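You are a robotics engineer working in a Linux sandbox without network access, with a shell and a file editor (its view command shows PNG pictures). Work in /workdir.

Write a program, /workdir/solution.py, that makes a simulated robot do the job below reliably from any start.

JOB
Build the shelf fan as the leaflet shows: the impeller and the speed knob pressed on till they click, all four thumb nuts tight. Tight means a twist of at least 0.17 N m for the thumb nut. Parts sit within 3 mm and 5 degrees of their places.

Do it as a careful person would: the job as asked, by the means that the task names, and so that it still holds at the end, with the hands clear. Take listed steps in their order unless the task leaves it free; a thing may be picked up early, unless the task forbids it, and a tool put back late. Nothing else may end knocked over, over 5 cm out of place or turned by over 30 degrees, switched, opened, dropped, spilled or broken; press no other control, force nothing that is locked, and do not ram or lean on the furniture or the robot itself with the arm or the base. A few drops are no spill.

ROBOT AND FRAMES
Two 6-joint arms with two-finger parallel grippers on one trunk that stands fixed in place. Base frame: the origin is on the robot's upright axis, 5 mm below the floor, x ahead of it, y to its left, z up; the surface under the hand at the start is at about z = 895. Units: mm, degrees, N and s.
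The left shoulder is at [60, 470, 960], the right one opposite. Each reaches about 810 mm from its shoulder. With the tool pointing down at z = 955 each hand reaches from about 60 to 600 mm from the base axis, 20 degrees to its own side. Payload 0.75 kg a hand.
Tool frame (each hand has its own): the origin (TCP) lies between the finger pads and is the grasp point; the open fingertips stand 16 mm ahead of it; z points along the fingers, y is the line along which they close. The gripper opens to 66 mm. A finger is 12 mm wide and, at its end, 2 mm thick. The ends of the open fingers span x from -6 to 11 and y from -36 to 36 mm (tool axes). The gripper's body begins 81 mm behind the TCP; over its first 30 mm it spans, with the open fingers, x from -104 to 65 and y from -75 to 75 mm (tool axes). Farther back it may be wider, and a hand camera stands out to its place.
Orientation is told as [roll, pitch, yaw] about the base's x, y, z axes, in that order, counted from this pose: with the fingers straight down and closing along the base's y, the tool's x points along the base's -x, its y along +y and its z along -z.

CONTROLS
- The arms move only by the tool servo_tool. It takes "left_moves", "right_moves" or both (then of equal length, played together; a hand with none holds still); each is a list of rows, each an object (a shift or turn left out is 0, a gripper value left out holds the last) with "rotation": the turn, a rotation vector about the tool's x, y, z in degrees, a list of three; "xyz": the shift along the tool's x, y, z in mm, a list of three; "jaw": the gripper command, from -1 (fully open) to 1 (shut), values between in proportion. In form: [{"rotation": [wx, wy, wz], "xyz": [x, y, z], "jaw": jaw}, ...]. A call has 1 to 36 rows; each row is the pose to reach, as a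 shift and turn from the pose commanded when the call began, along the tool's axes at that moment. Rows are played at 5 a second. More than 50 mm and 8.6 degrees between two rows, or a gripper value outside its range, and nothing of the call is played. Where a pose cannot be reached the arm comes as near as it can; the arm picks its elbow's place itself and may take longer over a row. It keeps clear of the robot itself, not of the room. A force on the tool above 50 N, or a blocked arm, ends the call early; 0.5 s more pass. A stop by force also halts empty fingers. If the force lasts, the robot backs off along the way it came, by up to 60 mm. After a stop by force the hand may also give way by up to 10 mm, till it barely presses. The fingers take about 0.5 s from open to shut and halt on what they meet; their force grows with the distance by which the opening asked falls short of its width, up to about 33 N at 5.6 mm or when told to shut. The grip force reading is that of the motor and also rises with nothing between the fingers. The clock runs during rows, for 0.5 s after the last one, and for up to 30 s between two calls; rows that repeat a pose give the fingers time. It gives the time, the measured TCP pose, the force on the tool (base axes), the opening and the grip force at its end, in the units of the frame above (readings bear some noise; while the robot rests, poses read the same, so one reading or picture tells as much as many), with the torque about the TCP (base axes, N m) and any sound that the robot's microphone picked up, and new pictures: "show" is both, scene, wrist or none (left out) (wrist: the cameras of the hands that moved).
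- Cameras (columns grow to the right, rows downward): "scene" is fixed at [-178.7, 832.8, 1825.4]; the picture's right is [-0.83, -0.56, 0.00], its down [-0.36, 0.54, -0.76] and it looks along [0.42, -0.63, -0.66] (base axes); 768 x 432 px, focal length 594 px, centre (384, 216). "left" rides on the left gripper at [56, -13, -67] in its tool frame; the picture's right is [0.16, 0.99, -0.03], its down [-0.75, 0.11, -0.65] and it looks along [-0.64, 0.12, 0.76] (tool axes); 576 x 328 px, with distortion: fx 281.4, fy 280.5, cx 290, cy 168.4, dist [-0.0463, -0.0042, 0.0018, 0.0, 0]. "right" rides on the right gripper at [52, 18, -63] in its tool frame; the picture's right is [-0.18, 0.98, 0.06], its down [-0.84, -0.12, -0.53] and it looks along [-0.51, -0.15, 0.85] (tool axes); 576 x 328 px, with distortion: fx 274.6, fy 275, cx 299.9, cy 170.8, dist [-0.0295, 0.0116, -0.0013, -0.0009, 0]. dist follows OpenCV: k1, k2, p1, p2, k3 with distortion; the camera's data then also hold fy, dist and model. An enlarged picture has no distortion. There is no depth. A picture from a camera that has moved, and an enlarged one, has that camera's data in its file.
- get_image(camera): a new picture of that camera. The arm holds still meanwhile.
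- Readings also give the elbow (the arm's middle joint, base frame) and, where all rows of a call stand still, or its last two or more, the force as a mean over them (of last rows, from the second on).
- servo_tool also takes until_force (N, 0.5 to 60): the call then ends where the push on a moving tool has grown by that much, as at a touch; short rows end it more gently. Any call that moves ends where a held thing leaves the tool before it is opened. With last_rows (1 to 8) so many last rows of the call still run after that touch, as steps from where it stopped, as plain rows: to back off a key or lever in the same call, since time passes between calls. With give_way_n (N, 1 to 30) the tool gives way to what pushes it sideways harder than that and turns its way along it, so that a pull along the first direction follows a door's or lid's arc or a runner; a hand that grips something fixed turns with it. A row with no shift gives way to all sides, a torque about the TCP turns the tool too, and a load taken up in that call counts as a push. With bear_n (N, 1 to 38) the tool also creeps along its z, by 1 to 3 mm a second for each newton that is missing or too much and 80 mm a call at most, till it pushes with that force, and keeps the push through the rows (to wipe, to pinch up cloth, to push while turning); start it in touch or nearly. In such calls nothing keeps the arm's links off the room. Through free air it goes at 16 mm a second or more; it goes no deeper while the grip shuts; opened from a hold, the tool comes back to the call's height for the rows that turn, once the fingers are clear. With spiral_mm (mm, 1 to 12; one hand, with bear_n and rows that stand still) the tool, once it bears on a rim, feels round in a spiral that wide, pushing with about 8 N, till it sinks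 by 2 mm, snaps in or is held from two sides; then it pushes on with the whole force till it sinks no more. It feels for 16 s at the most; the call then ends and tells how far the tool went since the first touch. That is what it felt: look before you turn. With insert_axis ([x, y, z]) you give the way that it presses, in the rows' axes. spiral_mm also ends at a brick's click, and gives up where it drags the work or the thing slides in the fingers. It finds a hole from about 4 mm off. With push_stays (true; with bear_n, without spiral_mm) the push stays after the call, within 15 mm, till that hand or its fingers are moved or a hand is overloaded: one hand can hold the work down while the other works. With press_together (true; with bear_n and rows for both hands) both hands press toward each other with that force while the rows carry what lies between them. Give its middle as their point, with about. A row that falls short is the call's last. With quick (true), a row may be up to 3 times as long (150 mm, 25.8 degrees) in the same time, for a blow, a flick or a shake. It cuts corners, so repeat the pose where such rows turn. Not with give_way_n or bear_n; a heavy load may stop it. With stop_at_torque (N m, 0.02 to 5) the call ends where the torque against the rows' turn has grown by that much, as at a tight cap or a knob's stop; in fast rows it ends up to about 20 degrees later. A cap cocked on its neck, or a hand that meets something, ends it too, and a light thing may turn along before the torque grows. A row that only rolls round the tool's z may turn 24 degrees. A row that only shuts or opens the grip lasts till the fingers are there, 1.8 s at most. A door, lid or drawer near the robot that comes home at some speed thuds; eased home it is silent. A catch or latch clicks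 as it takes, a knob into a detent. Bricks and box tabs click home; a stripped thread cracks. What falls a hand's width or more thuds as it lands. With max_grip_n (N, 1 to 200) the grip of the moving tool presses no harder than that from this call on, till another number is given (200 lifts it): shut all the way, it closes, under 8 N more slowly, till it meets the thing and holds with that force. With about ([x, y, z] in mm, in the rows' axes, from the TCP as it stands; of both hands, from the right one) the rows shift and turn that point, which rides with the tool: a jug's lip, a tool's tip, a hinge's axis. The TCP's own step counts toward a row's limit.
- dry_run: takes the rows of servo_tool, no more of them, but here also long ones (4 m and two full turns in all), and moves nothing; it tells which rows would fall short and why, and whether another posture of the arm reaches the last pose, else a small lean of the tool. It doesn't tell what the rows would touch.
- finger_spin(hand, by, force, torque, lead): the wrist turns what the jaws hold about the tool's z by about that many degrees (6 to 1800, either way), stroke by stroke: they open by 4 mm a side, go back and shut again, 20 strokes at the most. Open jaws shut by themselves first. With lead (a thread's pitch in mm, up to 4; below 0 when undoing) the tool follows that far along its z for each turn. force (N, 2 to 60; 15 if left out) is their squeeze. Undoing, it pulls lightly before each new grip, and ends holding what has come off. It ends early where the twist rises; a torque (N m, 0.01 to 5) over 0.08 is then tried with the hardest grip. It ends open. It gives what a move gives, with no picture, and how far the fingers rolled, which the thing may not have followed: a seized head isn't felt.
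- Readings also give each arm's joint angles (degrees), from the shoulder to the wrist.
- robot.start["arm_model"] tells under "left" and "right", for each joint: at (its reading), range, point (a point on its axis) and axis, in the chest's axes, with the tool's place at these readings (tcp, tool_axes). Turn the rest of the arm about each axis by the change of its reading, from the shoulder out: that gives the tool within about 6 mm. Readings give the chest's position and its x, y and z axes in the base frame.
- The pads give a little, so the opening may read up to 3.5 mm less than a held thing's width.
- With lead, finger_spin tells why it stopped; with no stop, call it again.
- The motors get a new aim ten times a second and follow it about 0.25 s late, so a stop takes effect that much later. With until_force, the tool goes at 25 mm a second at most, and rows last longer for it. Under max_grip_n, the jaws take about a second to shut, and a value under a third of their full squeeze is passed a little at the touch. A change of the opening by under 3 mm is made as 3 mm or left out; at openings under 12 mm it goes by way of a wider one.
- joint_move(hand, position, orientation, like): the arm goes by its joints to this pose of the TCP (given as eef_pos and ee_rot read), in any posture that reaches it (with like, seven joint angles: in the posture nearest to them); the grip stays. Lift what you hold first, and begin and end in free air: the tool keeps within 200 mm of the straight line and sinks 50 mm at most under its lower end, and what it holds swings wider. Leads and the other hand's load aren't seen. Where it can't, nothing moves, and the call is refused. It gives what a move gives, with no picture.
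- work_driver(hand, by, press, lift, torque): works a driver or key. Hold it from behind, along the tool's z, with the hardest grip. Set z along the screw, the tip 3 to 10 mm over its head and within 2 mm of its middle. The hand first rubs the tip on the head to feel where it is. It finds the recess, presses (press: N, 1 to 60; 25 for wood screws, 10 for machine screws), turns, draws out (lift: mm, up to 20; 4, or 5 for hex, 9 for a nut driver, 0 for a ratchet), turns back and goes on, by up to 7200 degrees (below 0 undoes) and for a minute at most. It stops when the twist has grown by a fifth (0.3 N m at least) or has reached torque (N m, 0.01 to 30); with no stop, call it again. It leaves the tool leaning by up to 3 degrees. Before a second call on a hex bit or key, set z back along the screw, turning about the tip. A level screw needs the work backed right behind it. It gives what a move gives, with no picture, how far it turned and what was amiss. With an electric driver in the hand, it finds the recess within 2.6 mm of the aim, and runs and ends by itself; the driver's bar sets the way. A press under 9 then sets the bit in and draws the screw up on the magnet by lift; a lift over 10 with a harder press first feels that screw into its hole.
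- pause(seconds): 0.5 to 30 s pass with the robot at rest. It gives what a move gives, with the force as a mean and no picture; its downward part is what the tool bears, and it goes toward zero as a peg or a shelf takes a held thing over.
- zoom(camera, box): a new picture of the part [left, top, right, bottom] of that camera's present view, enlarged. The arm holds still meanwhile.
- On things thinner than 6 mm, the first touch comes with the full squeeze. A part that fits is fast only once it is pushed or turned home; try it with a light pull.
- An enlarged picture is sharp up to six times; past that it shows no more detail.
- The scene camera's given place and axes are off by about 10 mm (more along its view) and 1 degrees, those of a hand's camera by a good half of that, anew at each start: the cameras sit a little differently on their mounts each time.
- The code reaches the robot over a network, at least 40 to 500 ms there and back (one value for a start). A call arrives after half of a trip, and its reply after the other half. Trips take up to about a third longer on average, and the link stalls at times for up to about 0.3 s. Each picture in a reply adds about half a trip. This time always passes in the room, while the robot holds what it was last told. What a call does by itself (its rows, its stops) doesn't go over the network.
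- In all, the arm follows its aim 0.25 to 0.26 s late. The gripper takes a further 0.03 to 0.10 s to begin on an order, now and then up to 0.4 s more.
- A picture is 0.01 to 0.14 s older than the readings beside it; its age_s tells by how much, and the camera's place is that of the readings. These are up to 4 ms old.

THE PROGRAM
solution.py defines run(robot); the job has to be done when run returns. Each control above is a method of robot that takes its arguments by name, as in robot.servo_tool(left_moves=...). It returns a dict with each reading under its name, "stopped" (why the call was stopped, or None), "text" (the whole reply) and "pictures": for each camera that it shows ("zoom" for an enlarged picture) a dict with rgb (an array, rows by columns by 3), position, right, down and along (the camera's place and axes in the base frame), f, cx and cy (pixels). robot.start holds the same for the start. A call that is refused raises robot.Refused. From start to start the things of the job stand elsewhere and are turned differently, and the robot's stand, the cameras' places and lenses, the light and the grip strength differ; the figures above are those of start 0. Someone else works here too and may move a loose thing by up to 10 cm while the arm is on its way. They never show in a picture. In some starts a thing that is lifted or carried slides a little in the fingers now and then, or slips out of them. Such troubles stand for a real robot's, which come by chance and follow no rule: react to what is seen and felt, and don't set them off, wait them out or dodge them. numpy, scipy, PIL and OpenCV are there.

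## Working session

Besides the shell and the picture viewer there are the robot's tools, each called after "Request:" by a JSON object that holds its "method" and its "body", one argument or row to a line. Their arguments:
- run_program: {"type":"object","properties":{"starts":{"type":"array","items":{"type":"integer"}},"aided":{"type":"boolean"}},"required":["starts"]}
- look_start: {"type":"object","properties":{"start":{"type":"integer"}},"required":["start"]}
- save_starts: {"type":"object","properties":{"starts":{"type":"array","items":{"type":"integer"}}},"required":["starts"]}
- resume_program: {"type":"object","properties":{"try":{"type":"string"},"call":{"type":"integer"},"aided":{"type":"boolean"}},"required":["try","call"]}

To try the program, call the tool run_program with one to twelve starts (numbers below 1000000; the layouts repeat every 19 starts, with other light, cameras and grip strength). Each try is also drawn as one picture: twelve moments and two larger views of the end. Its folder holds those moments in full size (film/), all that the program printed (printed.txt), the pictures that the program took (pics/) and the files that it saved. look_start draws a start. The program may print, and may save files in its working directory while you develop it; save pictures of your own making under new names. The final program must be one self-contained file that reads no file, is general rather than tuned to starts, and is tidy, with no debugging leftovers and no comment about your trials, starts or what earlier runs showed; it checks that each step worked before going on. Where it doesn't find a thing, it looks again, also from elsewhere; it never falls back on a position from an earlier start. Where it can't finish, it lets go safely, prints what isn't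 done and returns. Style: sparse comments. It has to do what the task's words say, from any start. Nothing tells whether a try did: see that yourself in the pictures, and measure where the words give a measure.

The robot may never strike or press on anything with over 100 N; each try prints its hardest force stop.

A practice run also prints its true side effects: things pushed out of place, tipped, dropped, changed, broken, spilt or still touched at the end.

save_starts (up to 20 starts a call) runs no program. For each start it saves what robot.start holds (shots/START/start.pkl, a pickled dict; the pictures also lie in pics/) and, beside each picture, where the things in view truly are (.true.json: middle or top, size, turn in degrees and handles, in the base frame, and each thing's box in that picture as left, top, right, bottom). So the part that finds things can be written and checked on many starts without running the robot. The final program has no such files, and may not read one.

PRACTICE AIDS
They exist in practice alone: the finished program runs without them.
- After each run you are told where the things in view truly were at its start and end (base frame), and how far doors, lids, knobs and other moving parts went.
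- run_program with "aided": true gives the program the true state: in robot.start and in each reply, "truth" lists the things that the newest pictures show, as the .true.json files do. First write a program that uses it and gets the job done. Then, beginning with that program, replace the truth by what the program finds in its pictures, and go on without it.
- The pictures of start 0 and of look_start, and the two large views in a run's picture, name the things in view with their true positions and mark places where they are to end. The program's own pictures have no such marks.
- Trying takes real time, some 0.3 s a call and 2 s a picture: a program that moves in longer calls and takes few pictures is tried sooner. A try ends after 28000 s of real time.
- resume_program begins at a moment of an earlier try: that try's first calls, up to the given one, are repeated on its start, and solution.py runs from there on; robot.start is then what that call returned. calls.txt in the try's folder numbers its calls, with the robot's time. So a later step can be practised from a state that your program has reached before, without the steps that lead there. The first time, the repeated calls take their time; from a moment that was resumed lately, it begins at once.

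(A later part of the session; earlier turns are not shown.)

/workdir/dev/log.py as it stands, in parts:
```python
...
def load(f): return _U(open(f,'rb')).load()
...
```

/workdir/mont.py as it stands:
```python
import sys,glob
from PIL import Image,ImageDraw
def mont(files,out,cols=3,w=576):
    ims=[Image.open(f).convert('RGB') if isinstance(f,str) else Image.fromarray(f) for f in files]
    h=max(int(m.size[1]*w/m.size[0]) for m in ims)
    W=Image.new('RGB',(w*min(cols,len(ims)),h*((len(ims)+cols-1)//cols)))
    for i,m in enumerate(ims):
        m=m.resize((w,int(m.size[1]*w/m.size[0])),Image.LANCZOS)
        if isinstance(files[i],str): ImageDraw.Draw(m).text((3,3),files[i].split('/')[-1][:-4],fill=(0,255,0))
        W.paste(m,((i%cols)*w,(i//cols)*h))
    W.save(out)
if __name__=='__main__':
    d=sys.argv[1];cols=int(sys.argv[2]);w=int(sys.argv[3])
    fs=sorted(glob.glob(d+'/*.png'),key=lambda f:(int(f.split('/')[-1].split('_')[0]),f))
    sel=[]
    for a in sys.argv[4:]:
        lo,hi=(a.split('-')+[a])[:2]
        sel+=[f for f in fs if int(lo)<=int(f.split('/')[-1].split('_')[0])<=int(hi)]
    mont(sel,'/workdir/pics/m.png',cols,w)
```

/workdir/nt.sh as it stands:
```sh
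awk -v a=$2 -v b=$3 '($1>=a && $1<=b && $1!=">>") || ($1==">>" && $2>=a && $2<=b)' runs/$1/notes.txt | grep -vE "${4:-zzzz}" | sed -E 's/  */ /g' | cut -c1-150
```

Request:
{"method": "run_program", "body": {
  "starts": [95,100,105,107,110,113,97,103],
  "aided": true
}}

```text
start 95: the program ran to its end; ended at 1887 s after 993 calls; force stops 0; side effects: none; picture: runs/026_start95/film.png
truly, at the start (base frame, mm): fan frame middle [362.0, 34.0, 920.0], turned 171.0 degrees; finger guard middle [559.0, -202.0, 911.0], turned -25.0 degrees; spacer middle [497.0, 309.0, 908.0], turned -65.0 degrees; spacer middle [463.0, 355.0, 908.0], turned -67.0 degrees; spacer middle [623.0, 274.0, 904.0], turned 121.0 degrees; spacer middle [360.0, 378.0, 908.0], turned 135.0 degrees; fan impeller middle [420.0, 208.0, 916.0], turned 80.0 degrees; thumb nut middle [393.0, -197.0, 910.0], turned -109.0 degrees; thumb nut middle [417.0, -105.0, 910.0], turned -45.0 degrees; thumb nut middle [329.0, -139.0, 902.0], turned -83.0 degrees; thumb nut middle [400.0, -284.0, 910.0], turned 51.0 degrees; speed knob middle [512.0, -302.0, 911.0], turned 86.0 degrees; shelf fan kit board middle [477.0, 35.0, 901.0], turned -92.0 degrees; wall plate middle [510.0, 35.0, 933.0], turned -92.0 degrees
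truly, at the end (base frame, mm): fan frame middle [509.0, 67.0, 934.0], turned 178.0 degrees; finger guard middle [509.0, 67.0, 960.0], turned -2.0 degrees; spacer middle [559.0, 115.0, 911.0], turned -81.0 degrees; spacer middle [461.0, 118.0, 911.0], turned -125.0 degrees; spacer middle [458.0, 20.0, 911.0], turned 102.0 degrees; spacer middle [556.0, 17.0, 911.0], turned 109.0 degrees; fan impeller middle [509.0, 67.0, 936.0], turned 79.0 degrees; thumb nut middle [462.0, 117.0, 962.0], turned -142.0 degrees; thumb nut middle [559.0, 115.0, 962.0], turned -74.0 degrees; thumb nut middle [556.0, 17.0, 962.0], turned -141.0 degrees; thumb nut middle [459.0, 20.0, 962.0], turned -16.0 degrees; speed knob middle [506.0, -33.0, 936.0], turned 116.0 degrees; misting bottle middle [643.0, 594.0, 1009.0], turned 168.0 degrees; seed cloth middle [477.0, 739.0, 903.0], its own corners [[338.0, 857.0, 893.0], [331.0, 650.0, 897.0], [621.0, 635.0, 896.0], [625.0, 814.0, 899.0]], 59% lying open
truly, parts that move: misting bottle trigger turns from 0 (shut) to 20 (open) degrees: -0 at the start, -0 to -0 on the way, -0 at the end
The fan is built.

start 100: the program ran to its end; ended at 1322 s after 705 calls; force stops 0; side effects: none; picture: runs/026_start100/film.png
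truly, at the start (base frame, mm): fan frame middle [603.0, 164.0, 917.0], turned 75.0 degrees; finger guard middle [526.0, -245.0, 907.0], turned 89.0 degrees; spacer middle [590.0, 261.0, 904.0], turned 19.0 degrees; spacer middle [530.0, 359.0, 897.0], turned -14.0 degrees; spacer middle [403.0, 278.0, 899.0], turned -92.0 degrees; spacer middle [618.0, 316.0, 904.0], turned -100.0 degrees; fan impeller middle [475.0, 184.0, 913.0], turned 123.0 degrees; thumb nut middle [408.0, -208.0, 906.0], turned -71.0 degrees; thumb nut middle [382.0, -130.0, 906.0], turned 126.0 degrees; thumb nut middle [385.0, -239.0, 906.0], turned 169.0 degrees; thumb nut middle [569.0, -390.0, 906.0], turned 93.0 degrees; speed knob middle [480.0, -350.0, 907.0], turned 172.0 degrees; shelf fan kit board middle [522.0, -27.0, 897.0], turned -96.0 degrees; wall plate middle [556.0, -30.0, 931.0], turned -96.0 degrees
truly, at the end (base frame, mm): fan frame middle [568.0, 10.0, 934.0], turned 93.0 degrees; finger guard middle [567.0, 10.0, 961.0], turned -177.0 degrees; spacer middle [616.0, 63.0, 912.0], turned 38.0 degrees; spacer middle [522.0, -44.0, 908.0], turned -10.0 degrees; spacer middle [622.0, -38.0, 912.0], turned -143.0 degrees; spacer middle [516.0, 57.0, 908.0], turned -111.0 degrees; fan impeller middle [568.0, 10.0, 936.0], turned 96.0 degrees; thumb nut middle [408.0, -208.0, 906.0], turned -71.0 degrees; thumb nut middle [614.0, 63.0, 966.0], turned 116.0 degrees; thumb nut middle [385.0, -239.0, 906.0], turned 169.0 degrees; thumb nut middle [569.0, -391.0, 906.0], turned 93.0 degrees; speed knob middle [480.0, -351.0, 907.0], turned 172.0 degrees
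truly, parts that move: misting bottle trigger turns from 0 (shut) to 20 (open) degrees: -0 at the start, -0 to -0 on the way, -0 at the end
Trying again: the right arm was stopped on its way.
Trying again: the thumb nut is not where it was.
Trying again: the thumb nut is not where it was.
Trying again: the wall plate is not where it was.
Trying again: the wall plate is not where it was.
Trying again: the wall plate is not where it was.
Trying again: the wall plate is not where it was.
Trying again: the wall plate is not where it was.
Trying again: the wall plate is not where it was.
Trying again: the wall plate is not where it was.
Trying again: the wall plate is not where it was.
Trying again: the wall plate is not where it was.
Trying again: the wall plate is not where it was.
Stopped: the thumb nut could not be fitted.
Not fitted: thumb nut, thumb nut, thumb nut, thumb nut, speed knob.

start 105: the program ran to its end; ended at 2243 s after 1088 calls; force stops 0; side effects: none; picture: runs/026_start105/film.png
truly, at the start (base frame, mm): fan frame middle [459.0, 46.0, 919.0], turned 152.0 degrees; finger guard middle [566.0, -372.0, 908.0], turned 64.0 degrees; spacer middle [541.0, 99.0, 906.0], turned 59.0 degrees; spacer middle [538.0, 228.0, 898.0], turned -6.0 degrees; spacer middle [604.0, 100.0, 906.0], turned 99.0 degrees; spacer middle [425.0, 244.0, 898.0], turned 51.0 degrees; fan impeller middle [597.0, 1.0, 915.0], turned -126.0 degrees; thumb nut middle [471.0, -333.0, 907.0], turned 118.0 degrees; thumb nut middle [365.0, -399.0, 907.0], turned -90.0 degrees; thumb nut middle [431.0, -365.0, 907.0], turned 4.0 degrees; thumb nut middle [480.0, -458.0, 907.0], turned -1.0 degrees; speed knob middle [475.0, -423.0, 909.0], turned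 70.0 degrees; shelf fan kit board middle [512.0, -179.0, 898.0], turned -94.0 degrees; wall plate middle [546.0, -181.0, 932.0], turned -94.0 degrees
truly, at the end (base frame, mm): fan frame middle [547.0, -148.0, 933.0], turned 177.0 degrees; finger guard middle [546.0, -147.0, 960.0], turned 86.0 degrees; spacer middle [492.0, -196.0, 909.0], turned 55.0 degrees; spacer middle [594.0, -203.0, 909.0], turned -69.0 degrees; spacer middle [499.0, -94.0, 909.0], turned 64.0 degrees; spacer middle [601.0, -101.0, 909.0], turned 28.0 degrees; fan impeller middle [547.0, -148.0, 935.0], turned -144.0 degrees; thumb nut middle [601.0, -100.0, 963.0], turned 92.0 degrees; thumb nut middle [498.0, -94.0, 963.0], turned -126.0 degrees; thumb nut middle [594.0, -203.0, 963.0], turned -52.0 degrees; thumb nut middle [492.0, -196.0, 963.0], turned -24.0 degrees; speed knob middle [539.0, -254.0, 935.0], turned 83.0 degrees; seed cloth middle [536.0, 524.0, 900.0], its own corners [[401.0, 648.0, 890.0], [387.0, 440.0, 894.0], [677.0, 415.0, 893.0], [687.0, 594.0, 896.0]], 59% lying open; wall plate middle [544.0, -182.0, 932.0], turned -94.0 degrees; shelf fan kit board middle [511.0, -179.0, 898.0], turned -94.0 degrees; misting bottle middle [697.0, 374.0, 1006.0], turned 166.0 degrees
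truly, parts that move: misting bottle trigger turns from 0 (shut) to 20 (open) degrees: -0 at the start, -0 to -0 on the way, -0 at the end
Trying again: the frame sits badly in the fingers.
Trying again: the thumb nut is not where it was.
The fan is built.

start 107: the program ran to its end; ended at 1613 s after 931 calls; force stops 0; side effects: none; picture: runs/026_start107/film.png
truly, at the start (base frame, mm): fan frame middle [478.0, 219.0, 919.0], turned 106.0 degrees; finger guard middle [521.0, -185.0, 910.0], turned -149.0 degrees; spacer middle [443.0, 303.0, 907.0], turned 89.0 degrees; spacer middle [276.0, 422.0, 900.0], turned -144.0 degrees; spacer middle [340.0, 337.0, 907.0], turned -135.0 degrees; spacer middle [286.0, 377.0, 907.0], turned 129.0 degrees; fan impeller middle [344.0, 236.0, 916.0], turned 1.0 degrees; thumb nut middle [338.0, -141.0, 909.0], turned 2.0 degrees; thumb nut middle [311.0, -312.0, 909.0], turned -16.0 degrees; thumb nut middle [398.0, -153.0, 909.0], turned 0.0 degrees; thumb nut middle [543.0, -323.0, 902.0], turned -92.0 degrees; speed knob middle [304.0, -172.0, 910.0], turned -63.0 degrees; misting bottle trigger middle [575.0, 602.0, 1078.0], turned to -0.0 degrees (shut 0.0, open 20.0); misting bottle middle [545.0, 606.0, 1009.0], turned 172.0 degrees; seed cloth middle [371.0, 739.0, 902.0], its own corners [[224.0, 848.0, 892.0], [231.0, 641.0, 896.0], [522.0, 645.0, 895.0], [513.0, 824.0, 899.0]], 59% lying open; shelf fan kit board middle [418.0, 38.0, 900.0], turned -88.0 degrees
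truly, at the end (base frame, mm): fan frame middle [448.0, 71.0, 933.0], turned 92.0 degrees; finger guard middle [449.0, 71.0, 959.0], turned -88.0 degrees; spacer middle [397.0, 119.0, 910.0], turned 119.0 degrees; spacer middle [499.0, 25.0, 910.0], turned -170.0 degrees; spacer middle [495.0, 122.0, 910.0], turned -150.0 degrees; spacer middle [401.0, 21.0, 910.0], turned 104.0 degrees; fan impeller middle [448.0, 71.0, 935.0], turned -12.0 degrees; thumb nut middle [499.0, 25.0, 962.0], turned 101.0 degrees; thumb nut middle [401.0, 21.0, 962.0], turned 89.0 degrees; thumb nut middle [495.0, 123.0, 962.0], turned 117.0 degrees; thumb nut middle [397.0, 119.0, 961.0], turned 108.0 degrees; speed knob middle [452.0, -29.0, 935.0], turned -59.0 degrees; misting bottle middle [545.0, 606.0, 1009.0], turned 172.0 degrees; misting bottle trigger middle [575.0, 602.0, 1078.0], turned to -0.0 degrees (shut 0.0, open 20.0); seed cloth middle [371.0, 739.0, 902.0], its own corners [[224.0, 848.0, 892.0], [231.0, 641.0, 896.0], [522.0, 645.0, 895.0], [513.0, 824.0, 899.0]], 59% lying open; shelf fan kit board middle [417.0, 37.0, 900.0], turned -88.0 degrees
truly, parts that move: misting bottle trigger turns from 0 (shut) to 20 (open) degrees: -0 at the start, -0 to -0 on the way, -0 at the end
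Trying again: the spacer is not where it was.
The fan is built.

start 110: the program ran to its end; ended at 1221 s after 544 calls; force stops 0; side effects: fn nut3 was turned back after it was tightened; picture: runs/026_start110/film.png
truly, at the start (base frame, mm): fan frame middle [577.0, 117.0, 908.0], turned 172.0 degrees; finger guard middle [537.0, -258.0, 898.0], turned -8.0 degrees; spacer middle [597.0, 233.0, 896.0], turned 51.0 degrees; spacer middle [543.0, 324.0, 888.0], turned -44.0 degrees; spacer middle [540.0, 217.0, 896.0], turned -99.0 degrees; spacer middle [389.0, 285.0, 896.0], turned 45.0 degrees; fan impeller middle [433.0, 129.0, 904.0], turned -163.0 degrees; thumb nut middle [391.0, -216.0, 897.0], turned 167.0 degrees; thumb nut middle [375.0, -266.0, 897.0], turned -164.0 degrees; thumb nut middle [354.0, -209.0, 892.0], turned -27.0 degrees; thumb nut middle [580.0, -423.0, 897.0], turned 104.0 degrees; speed knob middle [515.0, -397.0, 898.0], turned 120.0 degrees; seed cloth middle [511.0, 643.0, 890.0], its own corners [[372.0, 763.0, 879.0], [364.0, 555.0, 884.0], [654.0, 538.0, 883.0], [659.0, 717.0, 886.0]], 59% lying open; shelf fan kit board middle [506.0, -60.0, 888.0], turned -92.0 degrees; wall plate middle [540.0, -61.0, 922.0], turned -92.0 degrees
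truly, at the end (base frame, mm): fan frame middle [518.0, -18.0, 926.0], turned -171.0 degrees; finger guard middle [518.0, -19.0, 953.0], turned 9.0 degrees; spacer middle [559.0, 40.0, 903.0], turned 78.0 degrees; spacer middle [475.0, -76.0, 901.0], turned -53.0 degrees; spacer middle [459.0, 25.0, 903.0], turned -104.0 degrees; spacer middle [576.0, -60.0, 901.0], turned 8.0 degrees; fan impeller middle [518.0, -18.0, 928.0], turned 177.0 degrees; thumb nut middle [391.0, -216.0, 897.0], turned 167.0 degrees; thumb nut middle [376.0, -266.0, 897.0], turned -164.0 degrees; thumb nut middle [354.0, -209.0, 892.0], turned -27.0 degrees; thumb nut middle [560.0, 39.0, 960.0], turned -127.0 degrees; speed knob middle [516.0, -397.0, 898.0], turned 120.0 degrees; seed cloth middle [511.0, 643.0, 890.0], its own corners [[372.0, 763.0, 879.0], [364.0, 555.0, 884.0], [654.0, 538.0, 883.0], [659.0, 717.0, 886.0]], 59% lying open; misting bottle middle [675.0, 497.0, 996.0], turned 168.0 degrees; wall plate middle [523.0, -51.0, 925.0], turned -81.0 degrees
truly, parts that move: misting bottle trigger turns from 0 (shut) to 20 (open) degrees: -0 at the start, -0 to -0 on the way, -0 at the end
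Trying again: the thumb nut is not where it was.
Trying again: the thumb nut is not where it was.
Trying again: the thumb nut is not where it was.
Trying again: the wall plate is not where it was.
Trying again: the wall plate is not where it was.
Trying again: the wall plate is not where it was.
Trying again: the wall plate is not where it was.
Trying again: the wall plate is not where it was.
Trying again: the wall plate is not where it was.
Trying again: the wall plate is not where it was.
Trying again: the wall plate is not where it was.
Trying again: the wall plate is not where it was.
Stopped: the thumb nut could not be fitted.
Not fitted: thumb nut, thumb nut, thumb nut, thumb nut, speed knob.

start 113: the program ran to its end; ended at 988 s after 354 calls; force stops 0; side effects: none; picture: runs/026_start113/film.png
truly, at the start (base frame, mm): fan frame middle [594.0, 157.0, 921.0], turned 98.0 degrees; finger guard middle [555.0, -229.0, 911.0], turned 107.0 degrees; spacer middle [413.0, 290.0, 909.0], turned -162.0 degrees; spacer middle [473.0, 287.0, 909.0], turned -108.0 degrees; spacer middle [667.0, 187.0, 901.0], turned 79.0 degrees; spacer middle [665.0, 383.0, 901.0], turned 114.0 degrees; fan impeller middle [452.0, 153.0, 917.0], turned -26.0 degrees; thumb nut middle [372.0, -177.0, 910.0], turned 161.0 degrees; thumb nut middle [454.0, -155.0, 910.0], turned 17.0 degrees; thumb nut middle [456.0, -244.0, 910.0], turned -134.0 degrees; thumb nut middle [521.0, -376.0, 910.0], turned 134.0 degrees; speed knob middle [639.0, -307.0, 904.0], turned -155.0 degrees; shelf fan kit board middle [510.0, -27.0, 902.0], turned -94.0 degrees; seed cloth middle [541.0, 676.0, 904.0], its own corners [[406.0, 801.0, 893.0], [391.0, 593.0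, 898.0], [680.0, 566.0, 897.0], [691.0, 745.0, 900.0]], 59% lying open; wall plate middle [543.0, -29.0, 934.0], turned -94.0 degrees
truly, at the end (base frame, mm): fan frame middle [594.0, 157.0, 921.0], turned 98.0 degrees; finger guard middle [555.0, -229.0, 911.0], turned 107.0 degrees; spacer middle [591.0, -48.0, 912.0], turned 168.0 degrees; spacer middle [500.0, 57.0, 912.0], turned -126.0 degrees; spacer middle [667.0, 187.0, 901.0], turned 79.0 degrees; spacer middle [597.0, 50.0, 912.0], turned 66.0 degrees; fan impeller middle [452.0, 153.0, 917.0], turned -26.0 degrees; thumb nut middle [372.0, -177.0, 910.0], turned 161.0 degrees; thumb nut middle [454.0, -155.0, 910.0], turned 17.0 degrees; thumb nut middle [456.0, -244.0, 910.0], turned -134.0 degrees; thumb nut middle [521.0, -376.0, 910.0], turned 134.0 degrees; speed knob middle [639.0, -307.0, 904.0], turned -155.0 degrees
truly, parts that move: misting bottle trigger turns from 0 (shut) to 20 (open) degrees: -0 at the start, -0 to -0 on the way, -0 at the end
Trying again: the spacer is not where it was.
Stopped: a spacer was not found.
Not fitted: spacer, frame, impeller, guard, thumb nut, thumb nut, thumb nut, thumb nut, speed knob.

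start 97: the program ran to its end; ended at 2035 s after 1150 calls; force stops 0; side effects: none; picture: runs/026_start97/film.png
truly, at the start (base frame, mm): fan frame middle [531.0, 107.0, 925.0], turned 97.0 degrees; finger guard middle [485.0, -273.0, 915.0], turned 79.0 degrees; spacer middle [519.0, 188.0, 912.0], turned 60.0 degrees; spacer middle [564.0, 241.0, 912.0], turned -148.0 degrees; spacer middle [327.0, 279.0, 904.0], turned 161.0 degrees; spacer middle [529.0, 259.0, 912.0], turned -74.0 degrees; fan impeller middle [387.0, 108.0, 921.0], turned -105.0 degrees; thumb nut middle [348.0, -309.0, 913.0], turned -65.0 degrees; thumb nut middle [375.0, -275.0, 913.0], turned 29.0 degrees; thumb nut middle [339.0, -269.0, 913.0], turned 12.0 degrees; thumb nut middle [533.0, -435.0, 913.0], turned 20.0 degrees; speed knob middle [373.0, -404.0, 915.0], turned -117.0 degrees; shelf fan kit board middle [440.0, -89.0, 905.0], turned -96.0 degrees; wall plate middle [474.0, -92.0, 938.0], turned -96.0 degrees
truly, at the end (base frame, mm): fan frame middle [476.0, -59.0, 939.0], turned 84.0 degrees; finger guard middle [476.0, -60.0, 966.0], turned 84.0 degrees; spacer middle [421.0, -105.0, 915.0], turned 54.0 degrees; spacer middle [532.0, -14.0, 915.0], turned 175.0 degrees; spacer middle [522.0, -115.0, 915.0], turned 114.0 degrees; spacer middle [430.0, -3.0, 915.0], turned -95.0 degrees; fan impeller middle [476.0, -60.0, 941.0], turned -125.0 degrees; thumb nut middle [522.0, -115.0, 969.0], turned 169.0 degrees; thumb nut middle [421.0, -105.0, 969.0], turned -82.0 degrees; thumb nut middle [431.0, -3.0, 969.0], turned -122.0 degrees; thumb nut middle [532.0, -14.0, 969.0], turned -34.0 degrees; speed knob middle [466.0, -164.0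, 941.0], turned -94.0 degrees; seed cloth middle [490.0, 613.0, 907.0], its own corners [[359.0, 741.0, 896.0], [338.0, 534.0, 901.0], [626.0, 499.0, 899.0], [643.0, 677.0, 903.0]], 59% lying open; wall plate middle [473.0, -93.0, 938.0], turned -96.0 degrees; misting bottle middle [645.0, 457.0, 1013.0], turned 164.0 degrees; shelf fan kit board middle [440.0, -89.0, 905.0], turned -96.0 degrees
truly, parts that move: misting bottle trigger turns from 0 (shut) to 20 (open) degrees: -0 at the start, -0 to -0 on the way, -0 at the end
Trying again: the spacer is not where it was.
The fan is built.

start 103: the program ran to its end; ended at 1828 s after 1048 calls; force stops 0; side effects: none; picture: runs/026_start103/film.png
truly, at the start (base frame, mm): fan frame middle [508.0, 127.0, 905.0], turned -179.0 degrees; finger guard middle [568.0, -244.0, 896.0], turned -85.0 degrees; spacer middle [593.0, 195.0, 886.0], turned 97.0 degrees; spacer middle [315.0, 308.0, 886.0], turned -109.0 degrees; spacer middle [324.0, 184.0, 893.0], turned 92.0 degrees; spacer middle [380.0, 294.0, 886.0], turned -160.0 degrees; fan impeller middle [389.0, 97.0, 902.0], turned 34.0 degrees; thumb nut middle [378.0, -279.0, 895.0], turned -21.0 degrees; thumb nut middle [446.0, -269.0, 895.0], turned -176.0 degrees; thumb nut middle [517.0, -381.0, 895.0], turned 141.0 degrees; thumb nut middle [602.0, -371.0, 895.0], turned -44.0 degrees; speed knob middle [398.0, -323.0, 896.0], turned -57.0 degrees; shelf fan kit board middle [475.0, -80.0, 886.0], turned -84.0 degrees; wall plate middle [507.0, -76.0, 919.0], turned -84.0 degrees; misting bottle middle [563.0, 496.0, 995.0], turned 176.0 degrees; misting bottle trigger middle [593.0, 494.0, 1065.0], turned to -0.0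 degrees (shut 0.0, open 20.0)
truly, at the end (base frame, mm): fan frame middle [493.0, -43.0, 919.0], turned -173.0 degrees; finger guard middle [492.0, -44.0, 945.0], turned -83.0 degrees; spacer middle [439.0, -1.0, 896.0], turned 120.0 degrees; spacer middle [450.0, -97.0, 896.0], turned -147.0 degrees; spacer middle [547.0, -86.0, 896.0], turned 70.0 degrees; spacer middle [535.0, 11.0, 896.0], turned -138.0 degrees; fan impeller middle [493.0, -43.0, 921.0], turned 26.0 degrees; thumb nut middle [439.0, -1.0, 947.0], turned 172.0 degrees; thumb nut middle [451.0, -98.0, 947.0], turned 20.0 degrees; thumb nut middle [536.0, 11.0, 947.0], turned 18.0 degrees; thumb nut middle [547.0, -86.0, 947.0], turned 137.0 degrees; speed knob middle [505.0, -143.0, 921.0], turned -34.0 degrees; seed cloth middle [379.0, 617.0, 889.0], its own corners [[225.0, 715.0, 878.0], [247.0, 509.0, 883.0], [536.0, 533.0, 881.0], [515.0, 711.0, 885.0]], 59% lying open; misting bottle middle [563.0, 496.0, 995.0], turned 176.0 degrees; wall plate middle [497.0, -76.0, 919.0], turned -83.0 degrees; shelf fan kit board middle [466.0, -81.0, 886.0], turned -83.0 degrees
truly, parts that move: misting bottle trigger turns from 0 (shut) to 20 (open) degrees: -0 at the start, -0 to -0 on the way, -0 at the end
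The fan is built.
```

```bash
cd /workdir; python sc.py 026 | sed 's/ tq \[[^]]*\]//'; for s in 100 110; do grep -nE "TROUBLE|>>" runs/026_start$s/notes.txt | head -6 | cut -c1-130; done
```

```text
## runs/026_start100
427 l 49 70 f*7 nut [70 70 72 69] sum 425 [] creep 0..2 rise 4.1
482 l 49 70 f*19F nut [71 70 70 71] sum 1332 [] creep -3..4 rise 3.5
## runs/026_start103
380 r 34 110 f*21FsSS nut [110  23  25   2] sum 2362 [0.59, 0.36] creep -3..0 rise 0.4
548 l 49 100 f*23FSS nut [ 97 100  45  10] sum 2340 [0.2, 0.21] creep -8..1 rise 0.6
739 r 0 220 f*10FSS nut [220 219 137   7] sum 2340 [0.36, 0.45] creep -2..-0 rise 1.2
873 l 26 120 f*19FSS nut [119 120  44   9] sum 2340 [0.27, 0.37] creep -2..0 rise 1.0
## runs/026_start105
452 r 46 100 f*22FSS nut [100  99  39   9] sum 2218 [0.2, 0.24] creep -0..2 rise 0.8
625 r 26 120 f*18FSS nut [120 120  49   9] sum 2220 [0.32, 0.29] creep -1..0 rise 1.1
773 r 17 130 f*16FSS nut [131 129 128   8] sum 2214 [0.29, 0.41] creep -1..2 rise 1.3
937 r 0 220 f*10FSS nut [219 219  31   7] sum 2231 [0.4, 0.4] creep -3..-0 rise 1.4
## runs/026_start107
334 l 34 110 f*18FSsS nut [110  94   1   2] sum 2078 [0.24, 0.28] creep -1..2 rise 0.7
525 l 6 180 f*11FSS nut [181 180  88  11] sum 2074 [0.33, 0.35] creep -0..1 rise 0.5
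662 l 6 140 f*14FSS nut [139 141  96  11] sum 2066 [0.28, 0.35] creep -1..1 rise 1.4
795 l 0 220 f*9FSS nut [217 219 125   4] sum 2097 [0.32, 0.37] creep -0..2 rise 1.4
## runs/026_start110
410 l 49 70 f*1 nut [] sum 0 [] creep 0..0 rise 4.3
432 l 49 70 f*1 nut [] sum 0 [] creep 1..1 rise 4.0
460 l 49 60 f*1 nut [] sum 0 [] creep 0..0 rise 5.9
## runs/026_start113
## runs/026_start95
364 l 37 130 f*14FSS nut [129 132 124  13] sum 1853 [0.18, 0.0] creep -1..1 rise 1.7
503 l 46 90 f*20FsssFSS nut [ 1  2 -8  1] sum 1856 [0.23, 0.24] creep -1..2 rise 1.2
715 l 0 220 f*8FSS nut [220 219  86   8] sum 1848 [0.32, 0.28] creep 0..2 rise 1.8
841 l 26 120 f*15FsSS nut [120  64   7   1] sum 1880 [0.3, 0.27] creep -0..1 rise 2.0
## runs/026_start97
406 r 46 100 f*26FSS nut [100 101  38   5] sum 2640 [0.11, 0.01] creep -2..1 rise 0.9
603 r 17 130 f*20FSS nut [130 129  42   7] sum 2649 [0.36, 0.4] creep 0..1 rise 1.5
764 r 22 120 f*21FsssFSsS nut [2 0 1 2] sum 2663 [0.43, 0.46] creep -1..2 rise 1.5
977 r 0 220 f*12FSS nut [219 221   5   1] sum 2637 [0.27, 0.17] creep -2..0 rise 1.8
83:   >> 154 heard: thud
84:   >> 154 stopped in row 7 (right hand): the held thing left the tool; the commanded pose is now the measured one
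85: 154   300 TROUBLE the right arm was stopped on its way
246:   >> 342 heard: snap
378: 473   844 TROUBLE the thumb nut is not where it was
541: 614  1019 TROUBLE the thumb nut is not where it was
242:   >> 333 heard: snap
331: 426   858 TROUBLE the thumb nut is not where it was
355: 449   896 TROUBLE the thumb nut is not where it was
383: 474   945 TROUBLE the thumb nut is not where it was
387: 483   973 TROUBLE the wall plate is not where it was
391: 489  1001 TROUBLE the wall plate is not where it was
```

```bash
cd /workdir && bash nt.sh 026_start110 408 474 "settle|refit thumb nut q 0.[5-9]|  by" | cut -c1-140; echo; bash nt.sh 026_start100 460 482 "settle|refit thumb nut q 0.[5-9]|  by"| cut -c1-140;  echo; bash nt.sh 026_start100 594 616 "settle|refit thumb nut q 0.[5-9]|  by"| cut -c1-140
```

```text
 409 824 group wall plate q 0.53 ev 122.72 [540.47 -65.18 890.57] tilt 0.23 wob 2.35
 409 824 plate by [ 1.51 -0.06 0.22 0.64]
 410 824 seated? True [ 0.43 -0.88 5.06] 0.37
 410 824 screw left 49 70.0
 421 850 at [-0.15 -1.12 0.93] rise 4.27 creep 0.08 [ 0.49 0.45 -0.79] 60.0
 423 854 stroke 0 True turned 70.14 [-9. 5.5 8.2] [0.07 0.04 0.05] 22.4
 424 856 spring [ 0.4 0.11 -0.91] [0. 0. 0. 0. 0. 0.] [-0.04 -0.24 -0.8 1.02 0.25 -0.22]
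 426 858 refit thumb nut q 0.22 ev 5.45 [597.33 21.2 947.11] tilt 0.35 wob 0.41
 426 858 TROUBLE the thumb nut is not where it was
 431 867 group wall plate q 0.49 ev 114.13 [538.66 -65.93 890.58] tilt 0.23 wob 2.42
 431 867 plate by [-1.49 -1.4 0.04 0.4 ]
 432 867 seated? True [-0.35 -0.53 4.67] 0.19
 432 867 screw left 49 70.0
 444 889 at [ 1.25 -1.19 4.78] rise 3.97 creep 0.79 [ 0.55 -0.57 -0.7 ] 1.0
 446 892 stroke 0 True turned 70.29 [-7.5 4. 7.4] [ 0.07 -0.03 0.07] 22.4
 447 894 spring [ 0.21 0.11 -0.41] [0. 0. 0. 0. 0. 0.] [ 0.11 -0.8 0.16 0.8 0.01 0.04]
 449 896 refit thumb nut q 0.09 ev 1.9 [598.7 16.3 947.34] tilt 0.2 wob 0.59
 449 896 TROUBLE the thumb nut is not where it was
 454 904 group wall plate q 0.36 ev 88.85 [542.91 -64.07 892.88] tilt 0.23 wob 4.18
 454 904 plate by [ 3.42 2.16 2.29 -3.24]
 455 904 seated? True [ 0.37 -1.74 6.92] 1.26
 457 910 group wall plate q 0.33 ev 86.17 [543.09 -63.15 894.32] tilt 0.23 wob 2.99
 459 920 group wall plate q 0.38 ev 88.42 [540.62 -62.73 893.66] tilt 0.23 wob 4.35
 459 920 plate by [-2.07 0.69 0.86 -1.13]
 460 920 seated? True [ 0.47 -1.76 5.85] 1.14
 460 920 screw left 49 60.0
 469 938 at [-0.05 -1.33 1.18] rise 5.91 creep 0.28 [0.51 0.17 0.05] -77.0
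 471 941 stroke 0 True turned 59.85 [-5.5 1.9 7.2] [ 0.05 -0.1 0.05] 22.4
 472 943 spring [ 0.2 0.01 -0.3 ] [0. 0. 0. 0. 0. 0.] [-0.09 -0.4 -0.21 0.87 0.2 -0.06]
 474 945 refit thumb nut q 0.38 ev 8.31 [597.12 15.69 955.66] tilt 1.16 wob 0.52
 474 945 TROUBLE the thumb nut is not where it was

 460 829 stroke 0 True turned 69.97 [-7.8 3.9 -0.7] [ 0.18 -0.32 0.09] 22.7
 461 830 spring [ 0.05 -0.73 0.88] [ 0.13 -1.98 2.94 0.5 -1.39 -0.78] [-0.34 -2.14 3.01 -0.21 -1.45 1.14]
 463 832 at [-0.11 -0.65 1.52] rise 4.53 creep 0.62 [ 1.15 0.47 -0.8 ] 157.0
 465 836 stroke 0 True turned 69.82 [-7.2 3.6 -0.5] [ 0.3 -0.48 0.11] 22.4
 466 837 spring [-0.65 -0.96 -1.29] [ 0.22 -1.83 2.74 0.33 -1.25 -0.64] [-0.25 -1.76 2.52 -0.54 -1.21 1.26]
 468 838 at [0.02 0.62 1.35] rise 4.1 creep 0.88 [ 1.06 -0.06 -1.22] 88.0
 470 842 stroke 0 True turned 69.88 [-7.3 3.5 1.5] [ 0.22 -0.53 0.07] 22.9
 471 843 spring [-1.32 0.18 -6.01] [ 0.21 -1.7 2.45 0.27 -0.99 -0.5 ] [-0.28 -1.74 2.55 -0.43 -1.26 1.17]
 473 844 refit thumb nut q 0.35 ev 9.32 [612.04 49.26 959.98] tilt 0.13 wob 0.75
 473 844 TROUBLE the thumb nut is not where it was
 478 852 group wall plate q 0.36 ev 79.86 [556.58 -29.48 900.2 ] tilt 0.1 wob 2.31
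 478 852 plate by [2.07 1.16 1.31 0.71]
 479 852 seated? True [ 0.47 -0.81 7.84] 1.85
 481 857 group wall plate q 0.37 ev 87.16 [555.49 -30.12 901.84] tilt 0.1 wob 2.79
 481 857 plate by [-1.38 -0.52 1.63 -1.99]
 482 857 seated? True [-1.2 -2.13 6.16] 1.51
 482 857 screw left 49 70.0

 594 997 stroke 0 True turned 70.09 [-7.1 5.1 0.5] [ 0.24 -0.42 0.11] 22.9
 595 998 spring [-0.64 -1.29 0.38] [ 0.3 -2.39 3.72 0.62 -1.89 -1.06] [-0.3 -1.58 2.15 -0.44 -1.09 1.01]
 597 1000 at [ 1.07 -0.76 1.02] rise 3.55 creep -1.33 [ 0.88 3.36 -2.61] -161.0
 599 1003 stroke 0 True turned 69.7 [-7.9 5. 0.2] [ 0.19 -0.54 0.07] 22.7
 600 1004 spring [-1.64 -1.72 -2.63] [ 0.28 -2.12 3.27 0.53 -1.66 -0.99] [-0.36 -1.54 2.07 -0.19 -1.13 0.87]
 609 1015 at [ 0.43 0.22 -4.62] rise 3.54 creep -2.62 [-0.12 4.18 -2.61] 128.0
 611 1017 stroke 0 False turned 19.85 [-7.2 8.1 0. ] [-0.07 0.19 -0.08] 22.4
 612 1018 spring [ 0.13 -2.86 2.39] [ 0.26 -1.83 2.6 0.43 -1.48 -0.58] [-0.35 -1.73 2.52 -0.53 -1.37 1.2 ]
 614 1019 refit thumb nut q 0.25 ev 6.59 [614.43 54.26 959.74] tilt 1.84 wob 0.13
 614 1019 TROUBLE the thumb nut is not where it was
```

```bash
cd /workdir && cat > tr.py <<'E'
import pickle,sys,numpy as np
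s,L=pickle.load(open(f'runs/{sys.argv[1]}/log.pkl','rb'));side=sys.argv[2]
for i in range(int(sys.argv[3]),int(sys.argv[4])+1):
    n,k,d=L[i-1]
    if n=='servo_tool':
        r=k.get(side+'_moves',[]);print(i,len(r),np.round(d[side+'_eef_pos']).astype(int),np.round(d[side+'_ee_rot']).astype(int),'F',np.round(d[side+'_ft_force']).astype(int),'w%.0f'%d[side+'_grip_width'],np.round(d[side+'_joint angles']).astype(int)[[1,3]])
    else:print(i,n,[(t['name'][-5:],t['centre'],t['yaw'],t['tilt']) for t in d['truth'] if t['name'] in('fan frame',)])
E
python tr.py 026_start110 left 410 455 | sed 's/  */ /g; s/\.0\b//g'; bash nt.sh 026_start110 411 421 | grep settle;  bash nt.sh 026_start110 433 444 | grep settle; python - <<'E'
from mont import mont
import glob
mont([sorted(glob.glob('runs/026_start110/d%04d*'%n))[0] for n in (409,426,431,449,454,474)],'pics/m.png',3,500)
E
```

```text
410 zoom [('frame', [541, -28, 923], 178, 0)]
411 0 [ 257 400 1076] [ 0 0 -19] F [1 0 2] w66 [-28 114]
412 21 [591 33 962] [ 1 -46 -40] F [0 0 2] w37 [43 55]
413 6 [591 28 968] [ -2 -48 -38] F [ 6 -6 1] w37 [42 55]
414 5 [589 30 970] [ -2 -47 -38] F [ 4 -4 -2] w37 [42 56]
415 4 [590 28 979] [ -3 -49 -37] F [ 5 -5 0] w37 [41 56]
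416 4 [589 29 958] [ 2 -48 -5] F [-5 7 4] w37 [54 35]
417 zoom [('frame', [541, -28, 923], 178, 0)]
418 5 [590 27 958] [ 1 -48 -4] F [1 0 1] w37 [55 33]
419 5 [589 27 958] [ 1 -47 -4] F [-3 6 -1] w37 [56 32]
420 5 [589 22 967] [ 0 -47 -3] F [ 2 -3 1] w37 [56 29]
421 4 [588 25 968] [ 1 -47 -4] F [-1 1 0] w37 [56 28]
422 1 [589 25 968] [ 1 -47 -4] F [ 2 -5 5] w23 [56 29]
423 6 [593 28 969] [ 0 -48 -76] F [-9 6 8] w22 [54 33]
424 1 [594 28 968] [ 0 -48 -76] F [ 7 -4 1] w37 [54 33]
425 6 [595 35 965] [ 3 -48 -6] F [-14 16 8] w35 [55 32]
426 zoom [('frame', [552, -29, 940], 178, 16)]
427 2 [594 35 964] [ 3 -48 -5] F [-14 15 8] w35 [55 32]
428 1 [594 38 965] [ 5 -48 -7] F [-2 1 7] w42 [55 33]
429 5 [573 40 999] [ 3 -47 -5] F [ 6 -7 0] w43 [48 38]
430 14 [ 472 33 1009] [ -1 -23 -42] F [ 0 -2 1] w66 [36 49]
431 zoom [('frame', [541, -29, 923], 178, 0)]
432 zoom [('frame', [541, -29, 923], 178, 0)]
433 12 [592 32 970] [ -1 -47 -38] F [ 0 -2 2] w37 [42 54]
434 5 [591 30 971] [ -2 -47 -38] F [-2 2 0] w37 [42 54]
435 3 [592 30 973] [ -2 -47 -38] F [-4 4 0] w37 [42 54]
436 4 [592 30 956] [ 2 -48 -5] F [-5 6 5] w37 [55 34]
437 zoom [('frame', [542, -30, 923], 178, 0)]
438 6 [590 29 957] [ 1 -47 -4] F [-4 8 0] w37 [55 33]
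439 5 [585 20 963] [ 0 -47 -4] F [ 2 -2 2] w37 [56 30]
440 5 [588 25 962] [ 2 -48 -4] F [-6 7 -1] w37 [56 31]
441 4 [589 24 964] [ 2 -48 -4] F [-1 1 0] w37 [56 31]
442 3 [589 26 964] [ 2 -48 -4] F [0 0 0] w37 [56 31]
443 3 [588 24 972] [ 0 -48 -3] F [-5 7 -1] w37 [56 29]
444 4 [590 24 972] [ 1 -49 -4] F [ 1 -2 1] w37 [56 30]
445 1 [590 25 971] [ 2 -49 -4] F [ 3 -4 5] w23 [56 30]
446 6 [594 27 972] [ 1 -50 -76] F [-8 4 7] w22 [53 36]
447 1 [594 27 972] [ 1 -50 -76] F [ 5 -3 1] w37 [53 36]
448 6 [592 36 964] [ 4 -48 -7] F [-16 21 8] w34 [54 34]
449 zoom [('frame', [551, -30, 937], 178, 14)]
450 2 [592 36 964] [ 3 -48 -6] F [-14 15 10] w34 [54 34]
451 1 [593 39 964] [ 3 -47 -5] F [-18 19 10] w40 [54 34]
452 5 [578 37 994] [ 1 -46 -3] F [ 0 0 -1] w42 [51 33]
453 14 [ 473 30 1008] [ -1 -23 -42] F [ 1 -2 2] w66 [37 48]
454 zoom [('frame', [547, -27, 926], 176, 2)]
455 zoom [('frame', [547, -27, 926], 176, 2)]
 412 836 settle [ 0.62 4.68 -14.4 ] [-2.58 -0.84 0.12]
 413 838 settle [ 0.6 -0.53 -8.16] [-0.12 -0.66 -0.16]
 414 840 settle [-1.31 1.22 -6.01] [-0.24 -0.82 -0.16]
 415 841 settle [-0.09 -0.95 3.04] [ 1.11 0.15 -0.12]
 417 843 settle [ 0.57 2.83 -9.58] [-1.9 0.37 0.03]
 418 845 settle [ 1.22 1. -9.54] [-0.88 -0.33 -0.59]
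 419 847 settle [ 0.47 1.21 -9.03] [-1. -0.9 -0.68]
 420 849 settle [-0.32 -3.8 -0.42] [-0.2 -0.84 0.07]
 421 850 settle [-0.36 -0.82 0.74] [-1.1 -0.96 -0.31]
 433 872 settle [ 2.5 4.23 -6.11] [-1.05 -0.94 -0.25]
 434 874 settle [ 1.69 2.06 -4.76] [-0.65 -1.4 0.19]
 435 875 settle [ 2.02 1.13 -3.12] [-0.41 -1.33 0.04]
 437 877 settle [ 3.77 4.17 -10.82] [-1.7 0.35 -0.13]
 438 879 settle [ 1.46 3.95 -10.6 ] [-0.91 -1.41 -0.61]
 439 881 settle [-4.12 -5.75 -3.9 ] [-0.24 -1.34 0.3 ]
 440 883 settle [-0.85 0.09 -4.86] [-1.63 -0.24 -0.62]
 441 884 settle [ 0.42 -1.21 -2.73] [-1.44 0.34 -0.47]
 442 886 settle [ 1.09 1.07 -2.81] [-1.61 0.55 -0.89]
 443 887 settle [ 0.08 -0.92 5.32] [-0.71 0.29 -0.87]
```

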